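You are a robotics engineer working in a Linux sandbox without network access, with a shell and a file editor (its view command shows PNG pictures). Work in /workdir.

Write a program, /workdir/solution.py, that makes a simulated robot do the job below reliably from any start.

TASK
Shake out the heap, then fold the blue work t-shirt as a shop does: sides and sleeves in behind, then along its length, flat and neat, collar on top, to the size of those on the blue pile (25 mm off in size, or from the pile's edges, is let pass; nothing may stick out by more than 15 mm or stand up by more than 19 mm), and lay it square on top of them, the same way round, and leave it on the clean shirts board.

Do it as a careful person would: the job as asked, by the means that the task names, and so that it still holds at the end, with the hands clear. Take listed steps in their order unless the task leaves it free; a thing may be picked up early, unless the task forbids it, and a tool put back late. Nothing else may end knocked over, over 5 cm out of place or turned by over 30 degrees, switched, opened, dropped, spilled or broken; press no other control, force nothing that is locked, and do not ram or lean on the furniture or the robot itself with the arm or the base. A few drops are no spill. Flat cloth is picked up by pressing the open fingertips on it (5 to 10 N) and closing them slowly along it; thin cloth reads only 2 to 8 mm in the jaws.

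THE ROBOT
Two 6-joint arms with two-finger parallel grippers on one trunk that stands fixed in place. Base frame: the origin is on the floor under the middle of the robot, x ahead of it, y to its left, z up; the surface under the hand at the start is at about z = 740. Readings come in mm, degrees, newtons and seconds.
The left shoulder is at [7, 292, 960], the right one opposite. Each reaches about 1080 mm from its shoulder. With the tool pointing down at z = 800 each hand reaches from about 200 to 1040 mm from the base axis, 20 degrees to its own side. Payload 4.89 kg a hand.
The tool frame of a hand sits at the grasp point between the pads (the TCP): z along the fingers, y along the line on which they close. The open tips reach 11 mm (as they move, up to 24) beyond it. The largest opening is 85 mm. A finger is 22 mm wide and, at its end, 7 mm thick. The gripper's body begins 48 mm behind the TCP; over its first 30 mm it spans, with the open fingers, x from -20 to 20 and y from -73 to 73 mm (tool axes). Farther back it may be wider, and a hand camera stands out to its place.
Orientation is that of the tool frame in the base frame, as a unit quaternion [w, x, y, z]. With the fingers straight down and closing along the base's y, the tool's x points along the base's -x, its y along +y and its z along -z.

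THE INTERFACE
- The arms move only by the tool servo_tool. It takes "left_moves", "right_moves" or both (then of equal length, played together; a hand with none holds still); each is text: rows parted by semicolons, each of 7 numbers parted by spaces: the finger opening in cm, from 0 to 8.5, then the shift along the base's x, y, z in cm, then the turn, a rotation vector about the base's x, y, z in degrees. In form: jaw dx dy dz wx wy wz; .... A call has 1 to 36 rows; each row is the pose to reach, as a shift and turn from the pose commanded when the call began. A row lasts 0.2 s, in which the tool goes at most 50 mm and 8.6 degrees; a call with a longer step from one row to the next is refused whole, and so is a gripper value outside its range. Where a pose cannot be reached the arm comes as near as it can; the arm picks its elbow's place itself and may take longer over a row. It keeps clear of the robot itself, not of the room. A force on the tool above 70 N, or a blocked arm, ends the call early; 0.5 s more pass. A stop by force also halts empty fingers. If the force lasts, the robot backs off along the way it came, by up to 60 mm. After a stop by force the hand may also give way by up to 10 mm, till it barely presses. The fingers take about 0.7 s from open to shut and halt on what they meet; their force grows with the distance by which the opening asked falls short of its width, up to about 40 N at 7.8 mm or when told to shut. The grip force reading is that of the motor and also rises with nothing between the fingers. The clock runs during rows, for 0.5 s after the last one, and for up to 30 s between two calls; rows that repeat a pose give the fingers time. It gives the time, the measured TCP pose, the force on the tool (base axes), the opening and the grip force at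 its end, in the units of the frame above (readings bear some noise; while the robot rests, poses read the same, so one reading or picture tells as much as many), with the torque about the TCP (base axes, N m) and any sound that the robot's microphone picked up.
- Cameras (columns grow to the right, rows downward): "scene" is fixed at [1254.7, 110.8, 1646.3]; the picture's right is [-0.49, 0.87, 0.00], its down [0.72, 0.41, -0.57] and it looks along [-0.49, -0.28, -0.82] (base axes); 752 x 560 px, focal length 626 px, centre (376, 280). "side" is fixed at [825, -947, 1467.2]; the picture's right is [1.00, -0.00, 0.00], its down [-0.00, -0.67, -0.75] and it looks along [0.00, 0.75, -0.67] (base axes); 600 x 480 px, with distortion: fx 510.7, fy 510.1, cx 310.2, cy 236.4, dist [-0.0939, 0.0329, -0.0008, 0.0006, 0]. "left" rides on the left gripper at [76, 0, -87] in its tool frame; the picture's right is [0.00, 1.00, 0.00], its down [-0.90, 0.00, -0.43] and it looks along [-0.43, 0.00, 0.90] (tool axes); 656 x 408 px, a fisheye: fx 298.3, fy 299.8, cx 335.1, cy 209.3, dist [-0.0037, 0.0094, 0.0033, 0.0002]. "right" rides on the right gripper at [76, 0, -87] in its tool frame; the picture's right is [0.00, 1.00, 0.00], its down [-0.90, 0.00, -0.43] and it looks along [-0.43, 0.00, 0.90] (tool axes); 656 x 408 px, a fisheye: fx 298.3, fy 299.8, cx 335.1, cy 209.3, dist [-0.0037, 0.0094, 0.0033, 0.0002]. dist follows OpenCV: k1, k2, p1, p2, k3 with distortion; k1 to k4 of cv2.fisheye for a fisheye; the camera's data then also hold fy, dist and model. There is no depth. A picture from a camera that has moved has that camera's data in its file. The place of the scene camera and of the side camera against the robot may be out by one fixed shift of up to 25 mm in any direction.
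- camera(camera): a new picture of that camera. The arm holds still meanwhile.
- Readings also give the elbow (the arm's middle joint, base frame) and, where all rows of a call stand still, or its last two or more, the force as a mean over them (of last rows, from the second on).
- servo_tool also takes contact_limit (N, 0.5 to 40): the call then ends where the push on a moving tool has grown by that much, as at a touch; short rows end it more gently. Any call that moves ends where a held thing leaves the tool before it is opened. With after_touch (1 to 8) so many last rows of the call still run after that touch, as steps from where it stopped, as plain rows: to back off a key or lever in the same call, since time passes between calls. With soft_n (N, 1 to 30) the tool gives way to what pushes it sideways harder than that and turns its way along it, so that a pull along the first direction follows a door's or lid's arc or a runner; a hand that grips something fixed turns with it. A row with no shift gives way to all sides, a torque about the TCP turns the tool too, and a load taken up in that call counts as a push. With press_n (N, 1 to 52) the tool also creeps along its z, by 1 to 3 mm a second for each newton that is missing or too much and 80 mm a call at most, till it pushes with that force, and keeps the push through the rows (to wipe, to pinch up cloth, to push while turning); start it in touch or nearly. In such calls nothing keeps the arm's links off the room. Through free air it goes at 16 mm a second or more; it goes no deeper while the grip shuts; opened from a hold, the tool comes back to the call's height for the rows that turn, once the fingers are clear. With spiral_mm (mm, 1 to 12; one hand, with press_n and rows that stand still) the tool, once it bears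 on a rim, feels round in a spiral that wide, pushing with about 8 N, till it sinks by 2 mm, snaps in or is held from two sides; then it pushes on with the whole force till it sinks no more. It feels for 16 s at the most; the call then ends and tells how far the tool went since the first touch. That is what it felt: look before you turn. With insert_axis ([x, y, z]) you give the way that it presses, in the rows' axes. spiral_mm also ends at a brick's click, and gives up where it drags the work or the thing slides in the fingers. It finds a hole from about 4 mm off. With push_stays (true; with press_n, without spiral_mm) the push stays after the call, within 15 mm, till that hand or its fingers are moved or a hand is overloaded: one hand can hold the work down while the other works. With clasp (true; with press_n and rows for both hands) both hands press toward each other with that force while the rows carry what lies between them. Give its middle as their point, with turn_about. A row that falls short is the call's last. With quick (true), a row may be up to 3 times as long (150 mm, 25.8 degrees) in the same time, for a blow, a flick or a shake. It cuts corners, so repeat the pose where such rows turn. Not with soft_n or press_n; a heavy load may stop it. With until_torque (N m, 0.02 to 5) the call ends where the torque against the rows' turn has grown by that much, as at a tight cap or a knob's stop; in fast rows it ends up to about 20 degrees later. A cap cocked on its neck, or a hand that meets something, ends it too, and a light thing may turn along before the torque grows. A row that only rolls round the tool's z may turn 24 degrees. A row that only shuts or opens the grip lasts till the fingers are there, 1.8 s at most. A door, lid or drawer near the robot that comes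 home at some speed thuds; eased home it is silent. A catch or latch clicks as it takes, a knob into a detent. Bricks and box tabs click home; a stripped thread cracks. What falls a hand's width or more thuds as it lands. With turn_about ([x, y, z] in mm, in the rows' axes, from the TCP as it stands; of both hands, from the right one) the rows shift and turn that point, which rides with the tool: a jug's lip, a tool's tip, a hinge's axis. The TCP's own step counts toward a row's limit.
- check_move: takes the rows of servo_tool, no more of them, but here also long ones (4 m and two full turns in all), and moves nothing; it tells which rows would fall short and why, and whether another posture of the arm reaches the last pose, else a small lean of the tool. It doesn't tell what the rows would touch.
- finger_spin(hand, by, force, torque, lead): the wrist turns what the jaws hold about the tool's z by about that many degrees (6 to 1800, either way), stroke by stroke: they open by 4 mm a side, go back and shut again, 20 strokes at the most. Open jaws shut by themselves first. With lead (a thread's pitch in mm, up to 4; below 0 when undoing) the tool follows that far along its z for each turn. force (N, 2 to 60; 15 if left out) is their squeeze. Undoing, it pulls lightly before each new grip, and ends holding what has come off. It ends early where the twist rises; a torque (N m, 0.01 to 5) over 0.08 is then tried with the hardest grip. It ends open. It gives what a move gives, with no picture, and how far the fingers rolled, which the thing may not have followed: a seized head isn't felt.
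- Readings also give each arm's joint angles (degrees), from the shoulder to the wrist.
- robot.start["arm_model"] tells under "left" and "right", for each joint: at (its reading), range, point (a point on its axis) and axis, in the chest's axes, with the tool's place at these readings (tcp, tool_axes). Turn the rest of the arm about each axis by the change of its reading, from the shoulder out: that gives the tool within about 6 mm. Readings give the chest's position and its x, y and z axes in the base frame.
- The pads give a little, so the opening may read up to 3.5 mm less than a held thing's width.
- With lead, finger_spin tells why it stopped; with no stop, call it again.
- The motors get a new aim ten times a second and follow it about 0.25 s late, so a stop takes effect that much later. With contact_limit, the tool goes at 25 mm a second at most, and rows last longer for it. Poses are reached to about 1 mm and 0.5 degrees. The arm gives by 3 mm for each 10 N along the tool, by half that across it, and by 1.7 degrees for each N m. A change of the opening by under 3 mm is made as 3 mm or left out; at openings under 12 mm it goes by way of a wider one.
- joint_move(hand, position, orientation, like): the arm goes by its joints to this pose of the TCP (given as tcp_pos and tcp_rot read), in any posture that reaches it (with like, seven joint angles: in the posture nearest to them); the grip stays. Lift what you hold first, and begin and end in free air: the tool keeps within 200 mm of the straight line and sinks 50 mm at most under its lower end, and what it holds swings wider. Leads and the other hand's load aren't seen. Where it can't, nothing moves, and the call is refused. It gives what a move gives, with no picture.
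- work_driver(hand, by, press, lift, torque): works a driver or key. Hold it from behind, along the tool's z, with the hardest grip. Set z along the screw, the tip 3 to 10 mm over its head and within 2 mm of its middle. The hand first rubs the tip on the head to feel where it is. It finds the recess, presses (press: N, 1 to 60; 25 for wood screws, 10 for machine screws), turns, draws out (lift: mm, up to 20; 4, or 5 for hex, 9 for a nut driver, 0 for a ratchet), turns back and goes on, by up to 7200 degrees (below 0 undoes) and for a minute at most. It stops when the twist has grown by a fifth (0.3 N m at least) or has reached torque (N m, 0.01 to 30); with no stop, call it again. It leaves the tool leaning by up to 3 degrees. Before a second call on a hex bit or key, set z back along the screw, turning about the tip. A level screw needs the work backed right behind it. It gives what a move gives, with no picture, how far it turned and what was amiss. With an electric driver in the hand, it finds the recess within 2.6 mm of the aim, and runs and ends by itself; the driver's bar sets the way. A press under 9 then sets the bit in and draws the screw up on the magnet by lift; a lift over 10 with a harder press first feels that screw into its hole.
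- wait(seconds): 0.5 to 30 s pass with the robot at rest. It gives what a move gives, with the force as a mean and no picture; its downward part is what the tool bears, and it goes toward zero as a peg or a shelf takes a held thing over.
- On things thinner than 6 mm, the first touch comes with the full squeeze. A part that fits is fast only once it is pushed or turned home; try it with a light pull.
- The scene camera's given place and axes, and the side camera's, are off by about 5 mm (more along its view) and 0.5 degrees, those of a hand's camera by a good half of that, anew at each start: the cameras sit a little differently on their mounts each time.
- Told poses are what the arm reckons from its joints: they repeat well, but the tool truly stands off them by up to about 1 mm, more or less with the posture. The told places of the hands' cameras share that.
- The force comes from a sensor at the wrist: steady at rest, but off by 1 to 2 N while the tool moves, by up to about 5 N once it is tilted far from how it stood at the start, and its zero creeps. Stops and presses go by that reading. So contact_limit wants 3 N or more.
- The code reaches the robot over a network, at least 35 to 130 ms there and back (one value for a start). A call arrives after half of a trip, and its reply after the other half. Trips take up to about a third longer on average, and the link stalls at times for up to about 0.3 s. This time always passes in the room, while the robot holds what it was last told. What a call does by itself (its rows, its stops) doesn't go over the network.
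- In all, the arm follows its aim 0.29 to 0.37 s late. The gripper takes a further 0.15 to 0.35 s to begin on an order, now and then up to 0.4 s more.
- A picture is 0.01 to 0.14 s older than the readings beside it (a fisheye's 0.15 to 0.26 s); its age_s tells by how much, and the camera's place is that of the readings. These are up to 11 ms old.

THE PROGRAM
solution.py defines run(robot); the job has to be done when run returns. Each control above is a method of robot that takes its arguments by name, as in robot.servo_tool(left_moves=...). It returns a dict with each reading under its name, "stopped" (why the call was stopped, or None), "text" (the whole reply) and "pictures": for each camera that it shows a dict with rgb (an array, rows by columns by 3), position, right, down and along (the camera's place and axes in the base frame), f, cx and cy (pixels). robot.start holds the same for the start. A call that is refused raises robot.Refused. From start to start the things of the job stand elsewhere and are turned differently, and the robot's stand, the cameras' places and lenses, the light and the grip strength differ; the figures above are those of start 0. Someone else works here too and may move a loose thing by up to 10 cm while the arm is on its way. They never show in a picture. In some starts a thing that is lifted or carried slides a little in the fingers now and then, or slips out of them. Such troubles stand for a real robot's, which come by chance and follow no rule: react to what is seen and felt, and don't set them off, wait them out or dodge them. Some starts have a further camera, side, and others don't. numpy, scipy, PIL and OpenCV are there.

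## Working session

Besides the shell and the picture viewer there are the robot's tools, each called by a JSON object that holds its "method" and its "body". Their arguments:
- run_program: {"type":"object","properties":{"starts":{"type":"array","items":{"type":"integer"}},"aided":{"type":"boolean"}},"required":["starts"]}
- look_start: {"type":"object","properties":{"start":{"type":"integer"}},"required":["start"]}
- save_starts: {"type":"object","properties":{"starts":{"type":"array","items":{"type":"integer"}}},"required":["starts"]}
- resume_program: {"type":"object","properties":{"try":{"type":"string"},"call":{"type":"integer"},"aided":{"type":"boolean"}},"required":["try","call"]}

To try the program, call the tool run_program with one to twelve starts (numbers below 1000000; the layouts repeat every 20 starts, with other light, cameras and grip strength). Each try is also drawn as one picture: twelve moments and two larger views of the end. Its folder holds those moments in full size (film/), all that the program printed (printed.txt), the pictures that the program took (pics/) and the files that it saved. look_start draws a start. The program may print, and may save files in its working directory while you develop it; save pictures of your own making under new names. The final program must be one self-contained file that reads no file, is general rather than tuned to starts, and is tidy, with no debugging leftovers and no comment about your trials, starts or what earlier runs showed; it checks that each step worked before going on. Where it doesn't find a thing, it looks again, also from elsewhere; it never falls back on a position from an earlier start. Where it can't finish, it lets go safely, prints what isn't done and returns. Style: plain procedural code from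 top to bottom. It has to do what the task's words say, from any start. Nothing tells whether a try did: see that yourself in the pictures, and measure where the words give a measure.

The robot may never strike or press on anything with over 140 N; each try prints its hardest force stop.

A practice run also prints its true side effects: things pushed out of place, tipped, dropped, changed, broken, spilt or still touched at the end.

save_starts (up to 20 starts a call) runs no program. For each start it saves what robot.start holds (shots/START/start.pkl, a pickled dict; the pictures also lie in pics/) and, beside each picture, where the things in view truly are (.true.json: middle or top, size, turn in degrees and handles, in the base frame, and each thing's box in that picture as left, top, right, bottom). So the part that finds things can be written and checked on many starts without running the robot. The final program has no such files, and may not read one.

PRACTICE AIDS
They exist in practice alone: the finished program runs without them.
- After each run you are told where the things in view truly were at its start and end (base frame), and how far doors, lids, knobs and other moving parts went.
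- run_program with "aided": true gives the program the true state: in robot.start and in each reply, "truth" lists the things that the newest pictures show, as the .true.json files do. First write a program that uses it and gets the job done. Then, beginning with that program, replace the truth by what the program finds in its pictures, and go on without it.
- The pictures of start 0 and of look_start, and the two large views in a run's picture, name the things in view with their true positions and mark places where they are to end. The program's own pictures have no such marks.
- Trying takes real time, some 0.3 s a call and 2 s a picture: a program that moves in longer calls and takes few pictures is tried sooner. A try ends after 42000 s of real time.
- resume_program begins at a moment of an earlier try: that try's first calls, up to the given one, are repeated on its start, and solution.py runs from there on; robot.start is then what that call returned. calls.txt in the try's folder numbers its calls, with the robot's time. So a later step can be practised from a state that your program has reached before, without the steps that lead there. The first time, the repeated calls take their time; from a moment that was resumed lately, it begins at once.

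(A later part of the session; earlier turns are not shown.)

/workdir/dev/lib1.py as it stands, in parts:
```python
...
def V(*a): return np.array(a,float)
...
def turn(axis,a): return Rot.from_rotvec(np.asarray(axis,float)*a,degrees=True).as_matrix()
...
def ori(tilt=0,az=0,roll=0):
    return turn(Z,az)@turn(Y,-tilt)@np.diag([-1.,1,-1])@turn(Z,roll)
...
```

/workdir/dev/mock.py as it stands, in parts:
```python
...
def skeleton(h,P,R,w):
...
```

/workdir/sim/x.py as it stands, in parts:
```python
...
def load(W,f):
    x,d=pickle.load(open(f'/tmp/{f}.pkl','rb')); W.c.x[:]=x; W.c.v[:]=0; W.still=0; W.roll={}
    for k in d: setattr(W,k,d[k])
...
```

View /workdir/v/m.png

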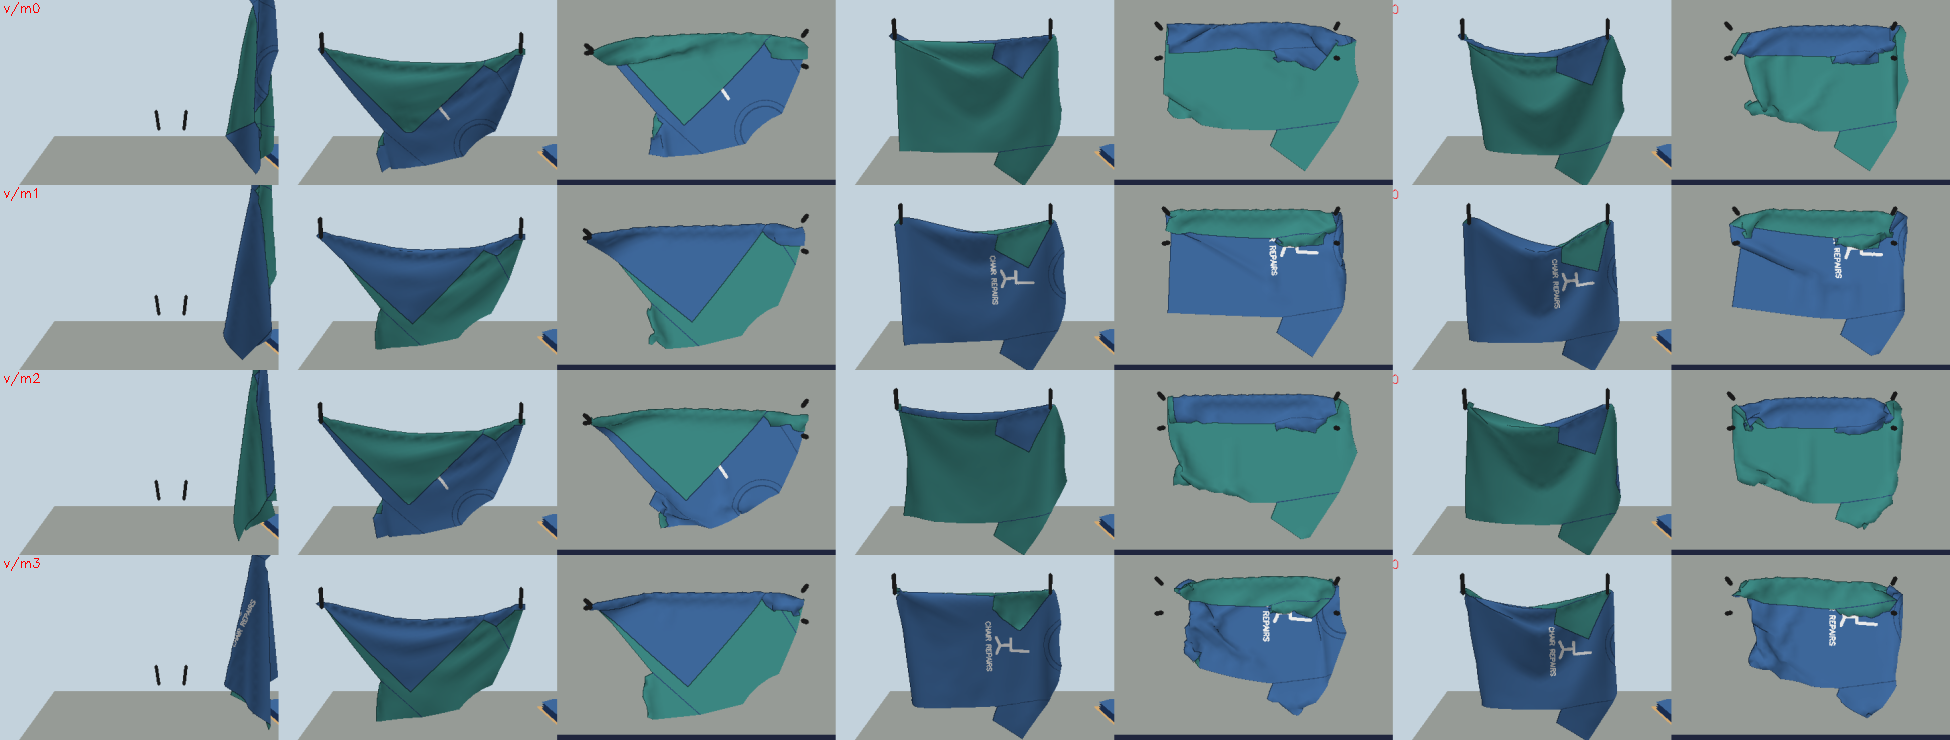

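```bash
cd /workdir; cat > /tmp/r.py <<'E'
import sys; sys.path[:0]=['/workdir/dev']
from mock import *; from geo import *
exec(open('/workdir/dev/lib1.py').read())
def xmax(h,y,z,R):
    x=1200
    while x>400 and skeleton(h,V(x,y,z),R,0)[0]>806: x-=5
    return x
for z in (1190,1100):
  for y in (-60,-110,-160,-210):
    print('L z',z,'y',y,{(ph,ch):xmax('left',y,z,turn(Y,-ph)@turn(X,-ch)@ori(0,90)) for ph in (30,45,60,75) for ch in (0,20)})
for y in (0,-40,-80): print('R low',y,{ph:xmax('right',y,820,turn(Y,-ph)@ori(0,90)) for ph in (20,30,40,50)})
for y in (500,560): print('L low',y,{ph:xmax('left',y,820,turn(Y,-ph)@ori(0,90)) for ph in (20,30,40,50)})
for y in (250,300,350,400): print('R pinch',y,{ph:xmax('right',y,764,ori(ph,0)) for ph in (0,15,30)},'z1220',{(ph,ch):xmax('right',y,1220,turn(X,ch)@ori(ph,0)) for ph,ch in ((0,0),(30,0),(20,30))})
for z in (1300,1400,1500,1560): print('R high',z,{ph:xmax('right',100,z,turn(Y,-ph)@ori(0,90)) for ph in (20,30,45,60,75)})
for k in range(20):
    s=pickle.load(open(f'/workdir/shots/{k}/start.pkl','rb')); out=[]
    for c,p in s['pictures'].items():
        p={a:(np.array(b) if isinstance(b,list) and a!='dist' else b) for a,b in p.items()}
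        im=top(p,740,500,700,-300,300,1.).astype(float); g=np.median(im[...,1],axis=1); ok=(im.sum(2)>0).mean(1)>.6
        d=-np.diff(g)*(ok[1:]&ok[:-1]); out.append((c,700-int(np.convolve(d,np.ones(5),'same').argmax())))
    print(k,s['chest position'],out)
E
python3 /tmp/r.py
```

```text
L z 1190 y -60 {(30, 0): 825, (30, 20): 875, (45, 0): 890, (45, 20): 935, (60, 0): 940, (60, 20): 975, (75, 0): 960, (75, 20): 990}
L z 1190 y -110 {(30, 0): 780, (30, 20): 845, (45, 0): 855, (45, 20): 905, (60, 0): 900, (60, 20): 945, (75, 0): 920, (75, 20): 960}
L z 1190 y -160 {(30, 0): 735, (30, 20): 810, (45, 0): 810, (45, 20): 870, (60, 0): 860, (60, 20): 910, (75, 0): 875, (75, 20): 925}
L z 1190 y -210 {(30, 0): 675, (30, 20): 765, (45, 0): 755, (45, 20): 830, (60, 0): 810, (60, 20): 870, (75, 0): 825, (75, 20): 885}
L z 1100 y -60 {(30, 0): 875, (30, 20): 920, (45, 0): 935, (45, 20): 970, (60, 0): 970, (60, 20): 1000, (75, 0): 980, (75, 20): 1010}
L z 1100 y -110 {(30, 0): 840, (30, 20): 890, (45, 0): 900, (45, 20): 940, (60, 0): 935, (60, 20): 975, (75, 0): 940, (75, 20): 980}
L z 1100 y -160 {(30, 0): 795, (30, 20): 860, (45, 0): 855, (45, 20): 910, (60, 0): 895, (60, 20): 940, (75, 0): 900, (75, 20): 950}
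L z 1100 y -210 {(30, 0): 745, (30, 20): 820, (45, 0): 810, (45, 20): 870, (60, 0): 845, (60, 20): 900, (75, 0): 850, (75, 20): 910}
R low 0 {20: 945, 30: 980, 40: 1005, 50: 1015}
R low -40 {20: 965, 30: 1000, 40: 1020, 50: 1035}
R low -80 {20: 985, 30: 1015, 40: 1040, 50: 1055}
L low 500 {20: 1045, 30: 1080, 40: 1105, 50: 1120}
L low 560 {20: 1040, 30: 1070, 40: 1095, 50: 1110}
R pinch 250 {0: 680, 15: 740, 30: 790} z1220 {(0, 0): 400, (30, 0): 585, (20, 30): 705}
R pinch 300 {0: 620, 15: 685, 30: 730} z1220 {(0, 0): 400, (30, 0): 485, (20, 30): 650}
R pinch 350 {0: 550, 15: 615, 30: 660} z1220 {(0, 0): 400, (30, 0): 400, (20, 30): 585}
R pinch 400 {0: 460, 15: 525, 30: 575} z1220 {(0, 0): 400, (30, 0): 400, (20, 30): 500}
R high 1300 {20: 620, 30: 690, 45: 780, 60: 850, 75: 880}
R high 1400 {20: 435, 30: 540, 45: 670, 60: 765, 75: 815}
R high 1500 {20: 400, 30: 400, 45: 450, 60: 630, 75: 715}
R high 1560 {20: 400, 30: 400, 45: 400, 60: 485, 75: 630}
0 [-0.1, -0.1, 960.1] [('scene', 582), ('right', 593), ('left', 585), ('side', 578)]
1 [0.2, -0.1, 959.9] [('scene', 565), ('right', 584), ('left', 587), ('side', 576)]
2 [-0.0, -0.3, 960.2] [('scene', 596), ('right', 595), ('left', 595), ('side', 593)]
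3 [0.0, 0.0, 960.0] [('scene', 580), ('right', 591), ('left', 593), ('side', 576)]
4 [-0.1, -0.1, 959.9] [('scene', 597), ('right', 584), ('left', 589), ('side', 590)]
5 [0.1, -0.0, 959.9] [('scene', 597), ('right', 593), ('left', 590), ('side', 605)]
6 [0.1, 0.0, 960.1] [('scene', 591), ('right', 595), ('left', 591), ('side', 611)]
7 [-0.0, 0.1, 960.0] [('scene', 598), ('right', 584), ('left', 586), ('side', 591)]
8 [0.1, 0.2, 960.1] [('scene', 578), ('right', 598), ('left', 584), ('side', 576)]
9 [0.1, 0.3, 959.8] [('scene', 586), ('right', 599), ('left', 596), ('side', 574)]
10 [-0.1, 0.1, 960.1] [('scene', 598), ('right', 596), ('left', 591), ('side', 604)]
11 [0.1, 0.1, 959.7] [('scene', 573), ('right', 589), ('left', 595), ('side', 584)]
12 [0.0, 0.1, 960.0] [('scene', 588), ('right', 587), ('left', 592), ('side', 597)]
13 [0.0, 0.1, 960.0] [('scene', 590), ('right', 592), ('left', 586), ('side', 587)]
14 [0.1, 0.1, 959.9] [('scene', 582), ('right', 592), ('left', 583), ('side', 582)]
15 [0.1, 0.1, 959.9] [('scene', 592), ('right', 582), ('left', 588), ('side', 593)]
16 [-0.0, 0.1, 960.0] [('scene', 588), ('right', 582), ('left', 585), ('side', 583)]
17 [-0.1, -0.0, 960.1] [('scene', 600), ('right', 594), ('left', 598), ('side', 604)]
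18 [0.1, 0.0, 960.0] [('scene', 595), ('right', 592), ('left', 588), ('side', 582)]
19 [0.1, 0.0, 959.9] [('scene', 590), ('right', 593), ('left', 590), ('side', 593)]
```

```bash
cd /workdir; ls; ls dev sim runs v | head -150
```

```text
dev
pics
runs
shots
sim
solution.py
start0
v
## shirt geometry (fitted): hem 475, length 650 from collar chord; (lateral,down): neck pt (78,0), shoulder seam (208,65), sleeve tip (372,177), cuff low (288,293), armpit (225,265). truth sleeve corner is 30 mm in from tip.
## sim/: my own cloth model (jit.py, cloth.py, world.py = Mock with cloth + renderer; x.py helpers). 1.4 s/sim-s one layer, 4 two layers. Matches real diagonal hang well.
dev:
e1.py
e2.py
e3.py
e4.py
geo.py
kin.py
lib0.py
lib1.py
mk.sh
mock.py
mont.py
tops.py

runs:
002_start0
003_start1
003_start2
003_start3
003_start4
004_start2
004_start5
005_start8
006_start0
006_start1
006_start10
006_start11
006_start2
006_start3
006_start4
006_start5
006_start6
006_start7
006_start8
006_start9

sim:
cloth.py
jit.py
world.py
x.py

v:
m.png
m0.png
m1.png
m2.png
m3.png
scene_a.png
scene_b.png
scene_c.png
side.png
top.png
```

```bash
cd /workdir; cat dev/lib1.py; cat dev/e4.py
```

```text
import time
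import numpy as np, cv2
from scipy.spatial.transform import Rotation as Rot
HANDS=('left','right'); SIDE={'left':1,'right':-1}; OTHER={'left':'right','right':'left'}
X,Y,Z=np.eye(3); TABLE=740.
IDS={0: (556, 70, 587), 1: (554, 85, 508), 2: (601, 135, 620), 3: (548, 121, 538), 4: (550, 106, 518), 5: (589, 113, 600), 6: (553, 97, 572), 7: (550, 106, 518), 8: (538, 156, 585), 9: (650, 181, 572), 10: (592, 139, 568), 11: (549, 111, 548), 12: (605, 155, 549), 13: (556, 73, 569), 14: (549, 115, 664), 15: (541, 148, 538), 16: (540, 153, 517), 17: (557, 63, 504), 18: (576, 174, 699), 19: (554, 86, 647)}
BOARDS={0: (945.0, -379.0, 14.0), 1: (890.0, -368.0, -15.0), 2: (898.0, -384.0, 16.0), 3: (909.0, -339.0, 16.0), 4: (940.0, -388.0, 11.0), 5: (900.0, -350.0, 14.0), 6: (923.0, -352.0, 9.0), 7: (941.0, -344.0, -9.0), 8: (859.0, -427.0, 10.0), 9: (919.0, -438.0, -12.0), 10: (920.0, -336.0, 5.0), 11: (864.0, -339.0, 1.0), 12: (923.0, -447.0, 9.0), 13: (887.0, -447.0, -9.0), 14: (877.0, -425.0, -15.0), 15: (860.0, -347.0, 9.0), 16: (865.0, -338.0, -11.0), 17: (915.0, -398.0, -10.0), 18: (908.0, -352.0, -2.0), 19: (895.0, -391.0, -15.0)}
class S: pass
def V(*a): return np.array(a,float)
def unit(v): return v/np.linalg.norm(v)
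def heading(a): return V(np.cos(np.radians(a)),np.sin(np.radians(a)),0)
def azim(v): return np.degrees(np.arctan2(v[1],v[0]))
def turn(axis,a): return Rot.from_rotvec(np.asarray(axis,float)*a,degrees=True).as_matrix()
def begin(robot):
    S.robot=robot; S.last=robot.start; S.t0=time.time(); S.file=open('log.txt','w'); S.n=0
    S.jaw={h:(8.5 if robot.start[h+'_width']>80 else 0 if robot.start[h+'_width']<20 else robot.start[h+'_width']/10) for h in HANDS}
def note(*a): print(*a,file=S.file,flush=True)
def which(robot):
    s=robot.start; v=np.array([s['left_tcp_pos'][0],s['left_tcp_pos'][1],s['right_tcp_pos'][0]])
    return min(IDS,key=lambda k:np.abs(v-IDS[k]).sum())
def things():
    t=S.last.get('truth') or []; return t['things'] if isinstance(t,dict) else t
def truth():
    for x in things():
        if 'own_corners' in x: S.tr=x
    return getattr(S,'tr',None)
def pos(h): return np.array(S.last[h+'_tcp_pos'],float)
def rot(h):
    w,x,y,z=S.last[h+'_tcp_rot']; return Rot.from_quat([x,y,z,w]).as_matrix()
def ori(tilt=0,az=0,roll=0):
    return turn(Z,az)@turn(Y,-tilt)@np.diag([-1.,1,-1])@turn(Z,roll)
def arm(h,P,R):
    """stretch of the arm (limit 816), wrist roll, wrist bend from singular"""
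    z=R[:,2]; W=P-242*z-V(60,SIDE[h]*420,960); r=max(np.hypot(W[0],W[1]),135)
    az=azim(W)+SIDE[h]*np.degrees(np.arcsin(134/r)); e=heading(az); n=heading(az+90)
    a=unit(np.cross(z,n)); w=W-100*a
    return np.hypot(w@e,w[2]),np.degrees(np.arctan2(R[:,0]@np.cross(a,z),-R[:,0]@a)),np.degrees(np.arccos(abs(z@n)))
def reaches(h,P,R,margin=8):
    s,roll,bend=arm(h,P,R); return s<816-margin and abs(roll)<170
def log(tag=''):
    r=S.last; t=truth()
    note(f"{S.n:3d} [{time.time()-S.t0:5.0f}s t={r['t']:.1f}] {tag}", *(f"{h[0]}:{np.round(pos(h)).astype(int).tolist()} F{np.round(r[h+'_wrist_force']).astype(int).tolist()} w{r[h+'_width']} g{r[h+'_finger_force']}".replace(', ',',') for h in HANDS), *[l for l in r['text'].split('\n') if not l.startswith(('t:','left_','right_','chest','left joints','right joints','truth'))])
    if t: note('       T',str(np.array(t['own_corners']+[t['neck']]).astype(int).tolist()).replace(', ',','),t['lies_open'],t['top_z'])
def play(paths,tag='',**kw):
    """paths: hand -> list of (p,R,jaw) rows"""
    n=len(next(iter(paths.values())))
    base={h:(pos(h),rot(h)) for h in paths}
    for i in range(0,n,36):
        a={}
        for h,rows in paths.items():
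            p0,R0=base[h]
            a[h+'_moves']='; '.join(' '.join(f'{v:.3f}' for v in (j,*((p-p0)/10),*Rot.from_matrix(R@R0.T).as_rotvec(degrees=True))) for p,R,j in rows[i:i+36])
            e=rows[i:i+36][-1]; base[h]=(e[0],e[1]); S.jaw[h]=e[2]
        S.last=S.robot.servo_tool(**a,**kw); S.n+=1
        if S.last['stopped']: break
    log(tag)
    return S.last
def go(tag='',step=48,spin=8.2,hold=0,retry=2,**kw):
    """left=[(p,R,jaw),...] waypoints, None keeps"""
    ways={h:kw.pop(h) for h in HANDS if h in kw}
    ways={h:(w if isinstance(w,list) else [w]) for h,w in ways.items()}
    if step>49: kw['quick']=True; spin=max(spin,min(24,step/5))
    cur={h:(pos(h),rot(h),S.jaw[h]) for h in ways}; out={h:[] for h in ways}; full={h:[] for h in ways}; seg=[]
    for k in range(len(next(iter(ways.values())))):
        n=1;nxt={}
        for h in ways:
            w=tuple(ways[h][k])+(None,)*3
            nxt[h]=tuple(c if v is None else (np.array(v,float) if i<2 else v) for i,(c,v) in enumerate(zip(cur[h],w))); full[h].append(nxt[h])
            n=max(n,np.ceil(np.linalg.norm(nxt[h][0]-cur[h][0])/step),np.ceil(np.degrees(Rot.from_matrix(nxt[h][1]@cur[h][1].T).magnitude())/spin))
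        for h in ways:
            rv=Rot.from_matrix(nxt[h][1]@cur[h][1].T).as_rotvec()
            for i in range(1,int(n)+1):
                s=i/n; out[h].append((cur[h][0]+s*(nxt[h][0]-cur[h][0]),Rot.from_rotvec(rv*s).as_matrix()@cur[h][1],nxt[h][2]))
        cur=nxt; seg+=[k]*int(n)
    for h in out: out[h]+=[out[h][-1]]*hold
    r=play(out,tag,**kw)
    if retry and 'contact_limit' not in kw and 'press_n' not in kw and max(np.linalg.norm(pos(h)-cur[h][0]) for h in ways)>25:
        i=int(np.argmin([sum(np.linalg.norm(pos(h)-out[h][j][0]) for h in ways) for j in range(len(seg))]))
        kw.pop('quick',None); k=seg[i]+(retry==1 and seg[i]<seg[-1])
        return go(tag+' again',step=step,spin=spin,hold=hold,retry=retry-1,**{h:full[h][k:] for h in ways},**kw)
    return r
def jaws(seq,*hands,creep=0,**kw):
    return play({h:[(pos(h)+Z*creep*(i+1),rot(h),j) for i,j in enumerate(seq)] for h in hands},'jaws',**kw)
def snap(*cams):
    out=[]
    for c in cams:
        if c not in S.robot.start['pictures'] and c=='side': continue
        r=S.robot.camera(camera=c); out.append(r['pictures'][c]); S.n+=1
        if 'left_tcp_pos' in r: S.last=r
    log('snap '+' '.join(cams))
    return out
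def shake(hands,amp,n,rest=0):
    return play({h:[(pos(h)+np.array(amp)*k,rot(h),S.jaw[h]) for k in [1,0]*n+[0]*(1+rest)] for h in hands},'shake',quick=True)
def tip_len(w): return 24.2-57+np.sqrt(57**2-(w/2-5)**2)
def corners(): return np.array(truth()['own_corners'],float)
def hang_pose(h,z): return V(580,SIDE[h]*150,z),ori(np.interp(z,[1300,1800],[70,105]),-SIDE[h]*15)
def look_pose(g):
    s=SIDE[g]; return V(565,s*110,930),ori(90,-s*48),8.5
def shut(h,k):
    if k%3==0: jaws([0],h)
    elif k%3==1: jaws([0]*6,h,creep=0.3)
    else: jaws([0]*5,h,creep=1.0)
def take_lowest(g,k):
    h=OTHER[g]; snap(g); c=corners(); tip=c[c[:,2].argmin()]
    lift=max(0,870-tip[2]); lift=min(lift,1850-pos(h)[2]); tip=tip+Z*lift; R=ori(90,-SIDE[g]*45); d=R[:,2]
    go('near',step=60,hold=1,**{g:(tip-d*130+Z*25,R),h:(pos(h)+Z*lift,)})
    snap(g); c=corners(); tip=c[c[:,2].argmin()]; note('tip',c[:,2].argmin(),tip)
    go('reach',step=40,**{g:(tip+Z*25+d*5,R)})
    snap(g); shut(g,k); snap(g)
    return c[:,2].argmin(),np.linalg.norm(pos(h)-pos(g))
def swap(g,L):
    h=OTHER[g]; s=SIDE[h]
    go('swap',step=70,**{g:[(V(600,s*20,1100),),(V(580,-s*100,1400),ori(90,s*20)),(None,),hang_pose(g,1800)],
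       h:[(V(600,s*(20+.5*L),1100+.65*L),ori(80,-s*10)),(V(620,s*(.75*L-100),1300),ori(60,-s*10)),(pos(h)*0+V(620,s*(.75*L-100),1301),None,8.5),(V(560,s*(.75*L-20),1250),ori(70,-s*20))]})
    shake([g],[0,0,-120],2)
    go('look',step=70,hold=2,**{h:look_pose(h)})
def lay_diagonal(L):
    D=L-25; yr=min(-100,770-D); yl=yr+D
    go('spread',step=70,left=[(V(600,330,1050),ori(80,-20)),(V(560,yl,1450),ori(70,-10))],right=[(V(570,-150,1650),ori(90,15)),(V(560,yr,1450),ori(70,20))])
    shake(HANDS,[0,0,-100],2,rest=2); snap('left','right','scene','side')
    drop=1450-corners()[:,2].min(); note('drop',drop,'D',D)
    z0=TABLE+drop
    go('lay',step=45,left=[(V(590,yl,z0+10),),(V(690,yl,z0-60),),(V(980,yl,z0-350),ori(55,10)),(V(990,yl-30,850),ori(45,10))],right=[(V(590,yr,z0+10),),(V(690,yr,z0-60),),(V(980,yr,z0-350),ori(55,20)),(V(990,yr+30,850),ori(45,20))])
    go('let go',step=60,right=[(pos('right')+Z*2,None,8.5),(pos('right')+Z*4,),(pos('right')+V(-40,-60,100),),(V(750,-100,1150),ori(25,15)),(V(600,200,1200),ori(20,20))])
    snap('right','left','scene','side')
def pinch_pose(h,p,ridge,w,turn_after=0):
    best=None
    for tilt in (0,10,-10,20,-20,30,-30,40,-40):
        for az in (ridge,ridge+180):
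            R=ori(tilt,az); t=np.radians(tilt); P=V(p[0],p[1],TABLE+11*abs(np.sin(t)))-R[:,2]*tip_len(w)
            if tilt>30 or not(reaches(h,P,R) and reaches(h,P+Z*70,R)): continue
            cost=abs(tilt)*10+abs(arm(h,P,R)[1]-turn_after)
            if best is None or cost<best[0]: best=(cost,P,R)
    return best[1:]
def pinch(targets,w=40,force=7):
    go('over',step=70,**{h:[((pos(h)+P)/2*[1,1,0]+Z*max(950,(pos(h)[2]+P[2])/2),),(P+Z*70,R,w/10)] for h,(P,R) in targets.items()})
    go('down',step=35,**{h:(P+Z*3,) for h,(P,R) in targets.items()})
    snap(*targets)
    jaws([w/10]*3+[w/10*.75,w/10*.5,w/10*.25,0,0,0],*targets,press_n=force)
    go('raise',step=35,**{h:(P+Z*65,) for h,(P,R) in targets.items()})
    snap(*targets)
def run(robot):
    begin(robot); k=which(robot); note('start',k,time.strftime('%H:%M:%S'))
    rs=np.random.RandomState(k); c=np.array(truth()['centre']); p=c+[*rs.uniform(-35,35,2),0]; p[2]=rs.uniform(835,865)
    go('down',left=[([p[0],p[1],950],ori(15,-15),3.5),(p,)],right=[(V(560,-300,1050),ori(45,25)),look_pose('right')])
    shut('left',k)
    go('lift',step=70,left=[(p+V(-40,20,250),ori(35,-15)),hang_pose('left',1550)])
    shake(['left'],[0,0,-120],2,rest=3)
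    i,L=take_lowest('right',k); swap('right',L)
    for attempt in range(2):
        i,L=take_lowest('left',k); lay_diagonal(L); c=corners(); neck=np.array(truth()['neck'])
        s=2+int(c[2:,0].argmin()); tip=c[s]; along=unit((neck-tip)*[1,1,0])
        if i<2: break
        if attempt: return
        pinch({'right':pinch_pose('right',tip+along*15+X*15,azim(along),40)})
        swap('right',600)
    inward=np.cross(Z,along); inward*=np.sign(inward@(pos('left')-tip))
    P,R=pinch_pose('right',tip+along*np.linalg.norm(neck-tip)*.45+inward*5,azim(inward),40,-45); pinch({'right':(P,R)})
    R2=turn(Z,90-azim(inward))@R; R2=ori(0,azim(-R2[:,0])); 
    go('side',step=60,left=[(V(800,680,1100),ori(55,-20)),(V(600,680,1480),ori(70,-20))],right=[(V(680,120,1100),turn(Y,-30)@R2),(V(600,40,1480),turn(Y,-55)@R2)])
    for _ in range(3):
        f0=S.last['right_wrist_force'][1]; go('taut',step=20,hold=1,left=(pos('left')+Y*20,))
        if S.last['right_wrist_force'][1]-f0>1.5: break
    shake(HANDS,[0,0,-80],2,rest=2); snap('left','right','scene','side')
    c=corners(); drop=1480-c[:2,2].min(); z0=TABLE+drop; yl=pos('left')[1]; note('drop',drop)
    go('lay',step=45,left=[(V(560,yl,z0+130),),(V(680,yl,z0-20),),(V(1000,yl,z0-340),ori(55,0)),(V(1030,yl,850),ori(45,0))],right=[(V(560,40,z0+130),),(V(680,40,z0-20),),(V(960,40,z0-340),turn(Y,-60)@R2),(V(970,40,850),turn(Y,-55)@R2)])
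    go('let go',step=60,left=[(pos('left')+Z*2,None,8.5),(pos('left')+Z*4,),(pos('left')+V(-30,40,120),),(V(650,550,1250),ori(20,0))],right=[(pos('right')+Z*2,None,8.5),(pos('right')+Z*4,),(pos('right')+V(-30,-40,120),),(V(650,100,1250),ori(20,10))])
    snap('left','right','scene','side'); note(time.strftime('%H:%M:%S'))
```

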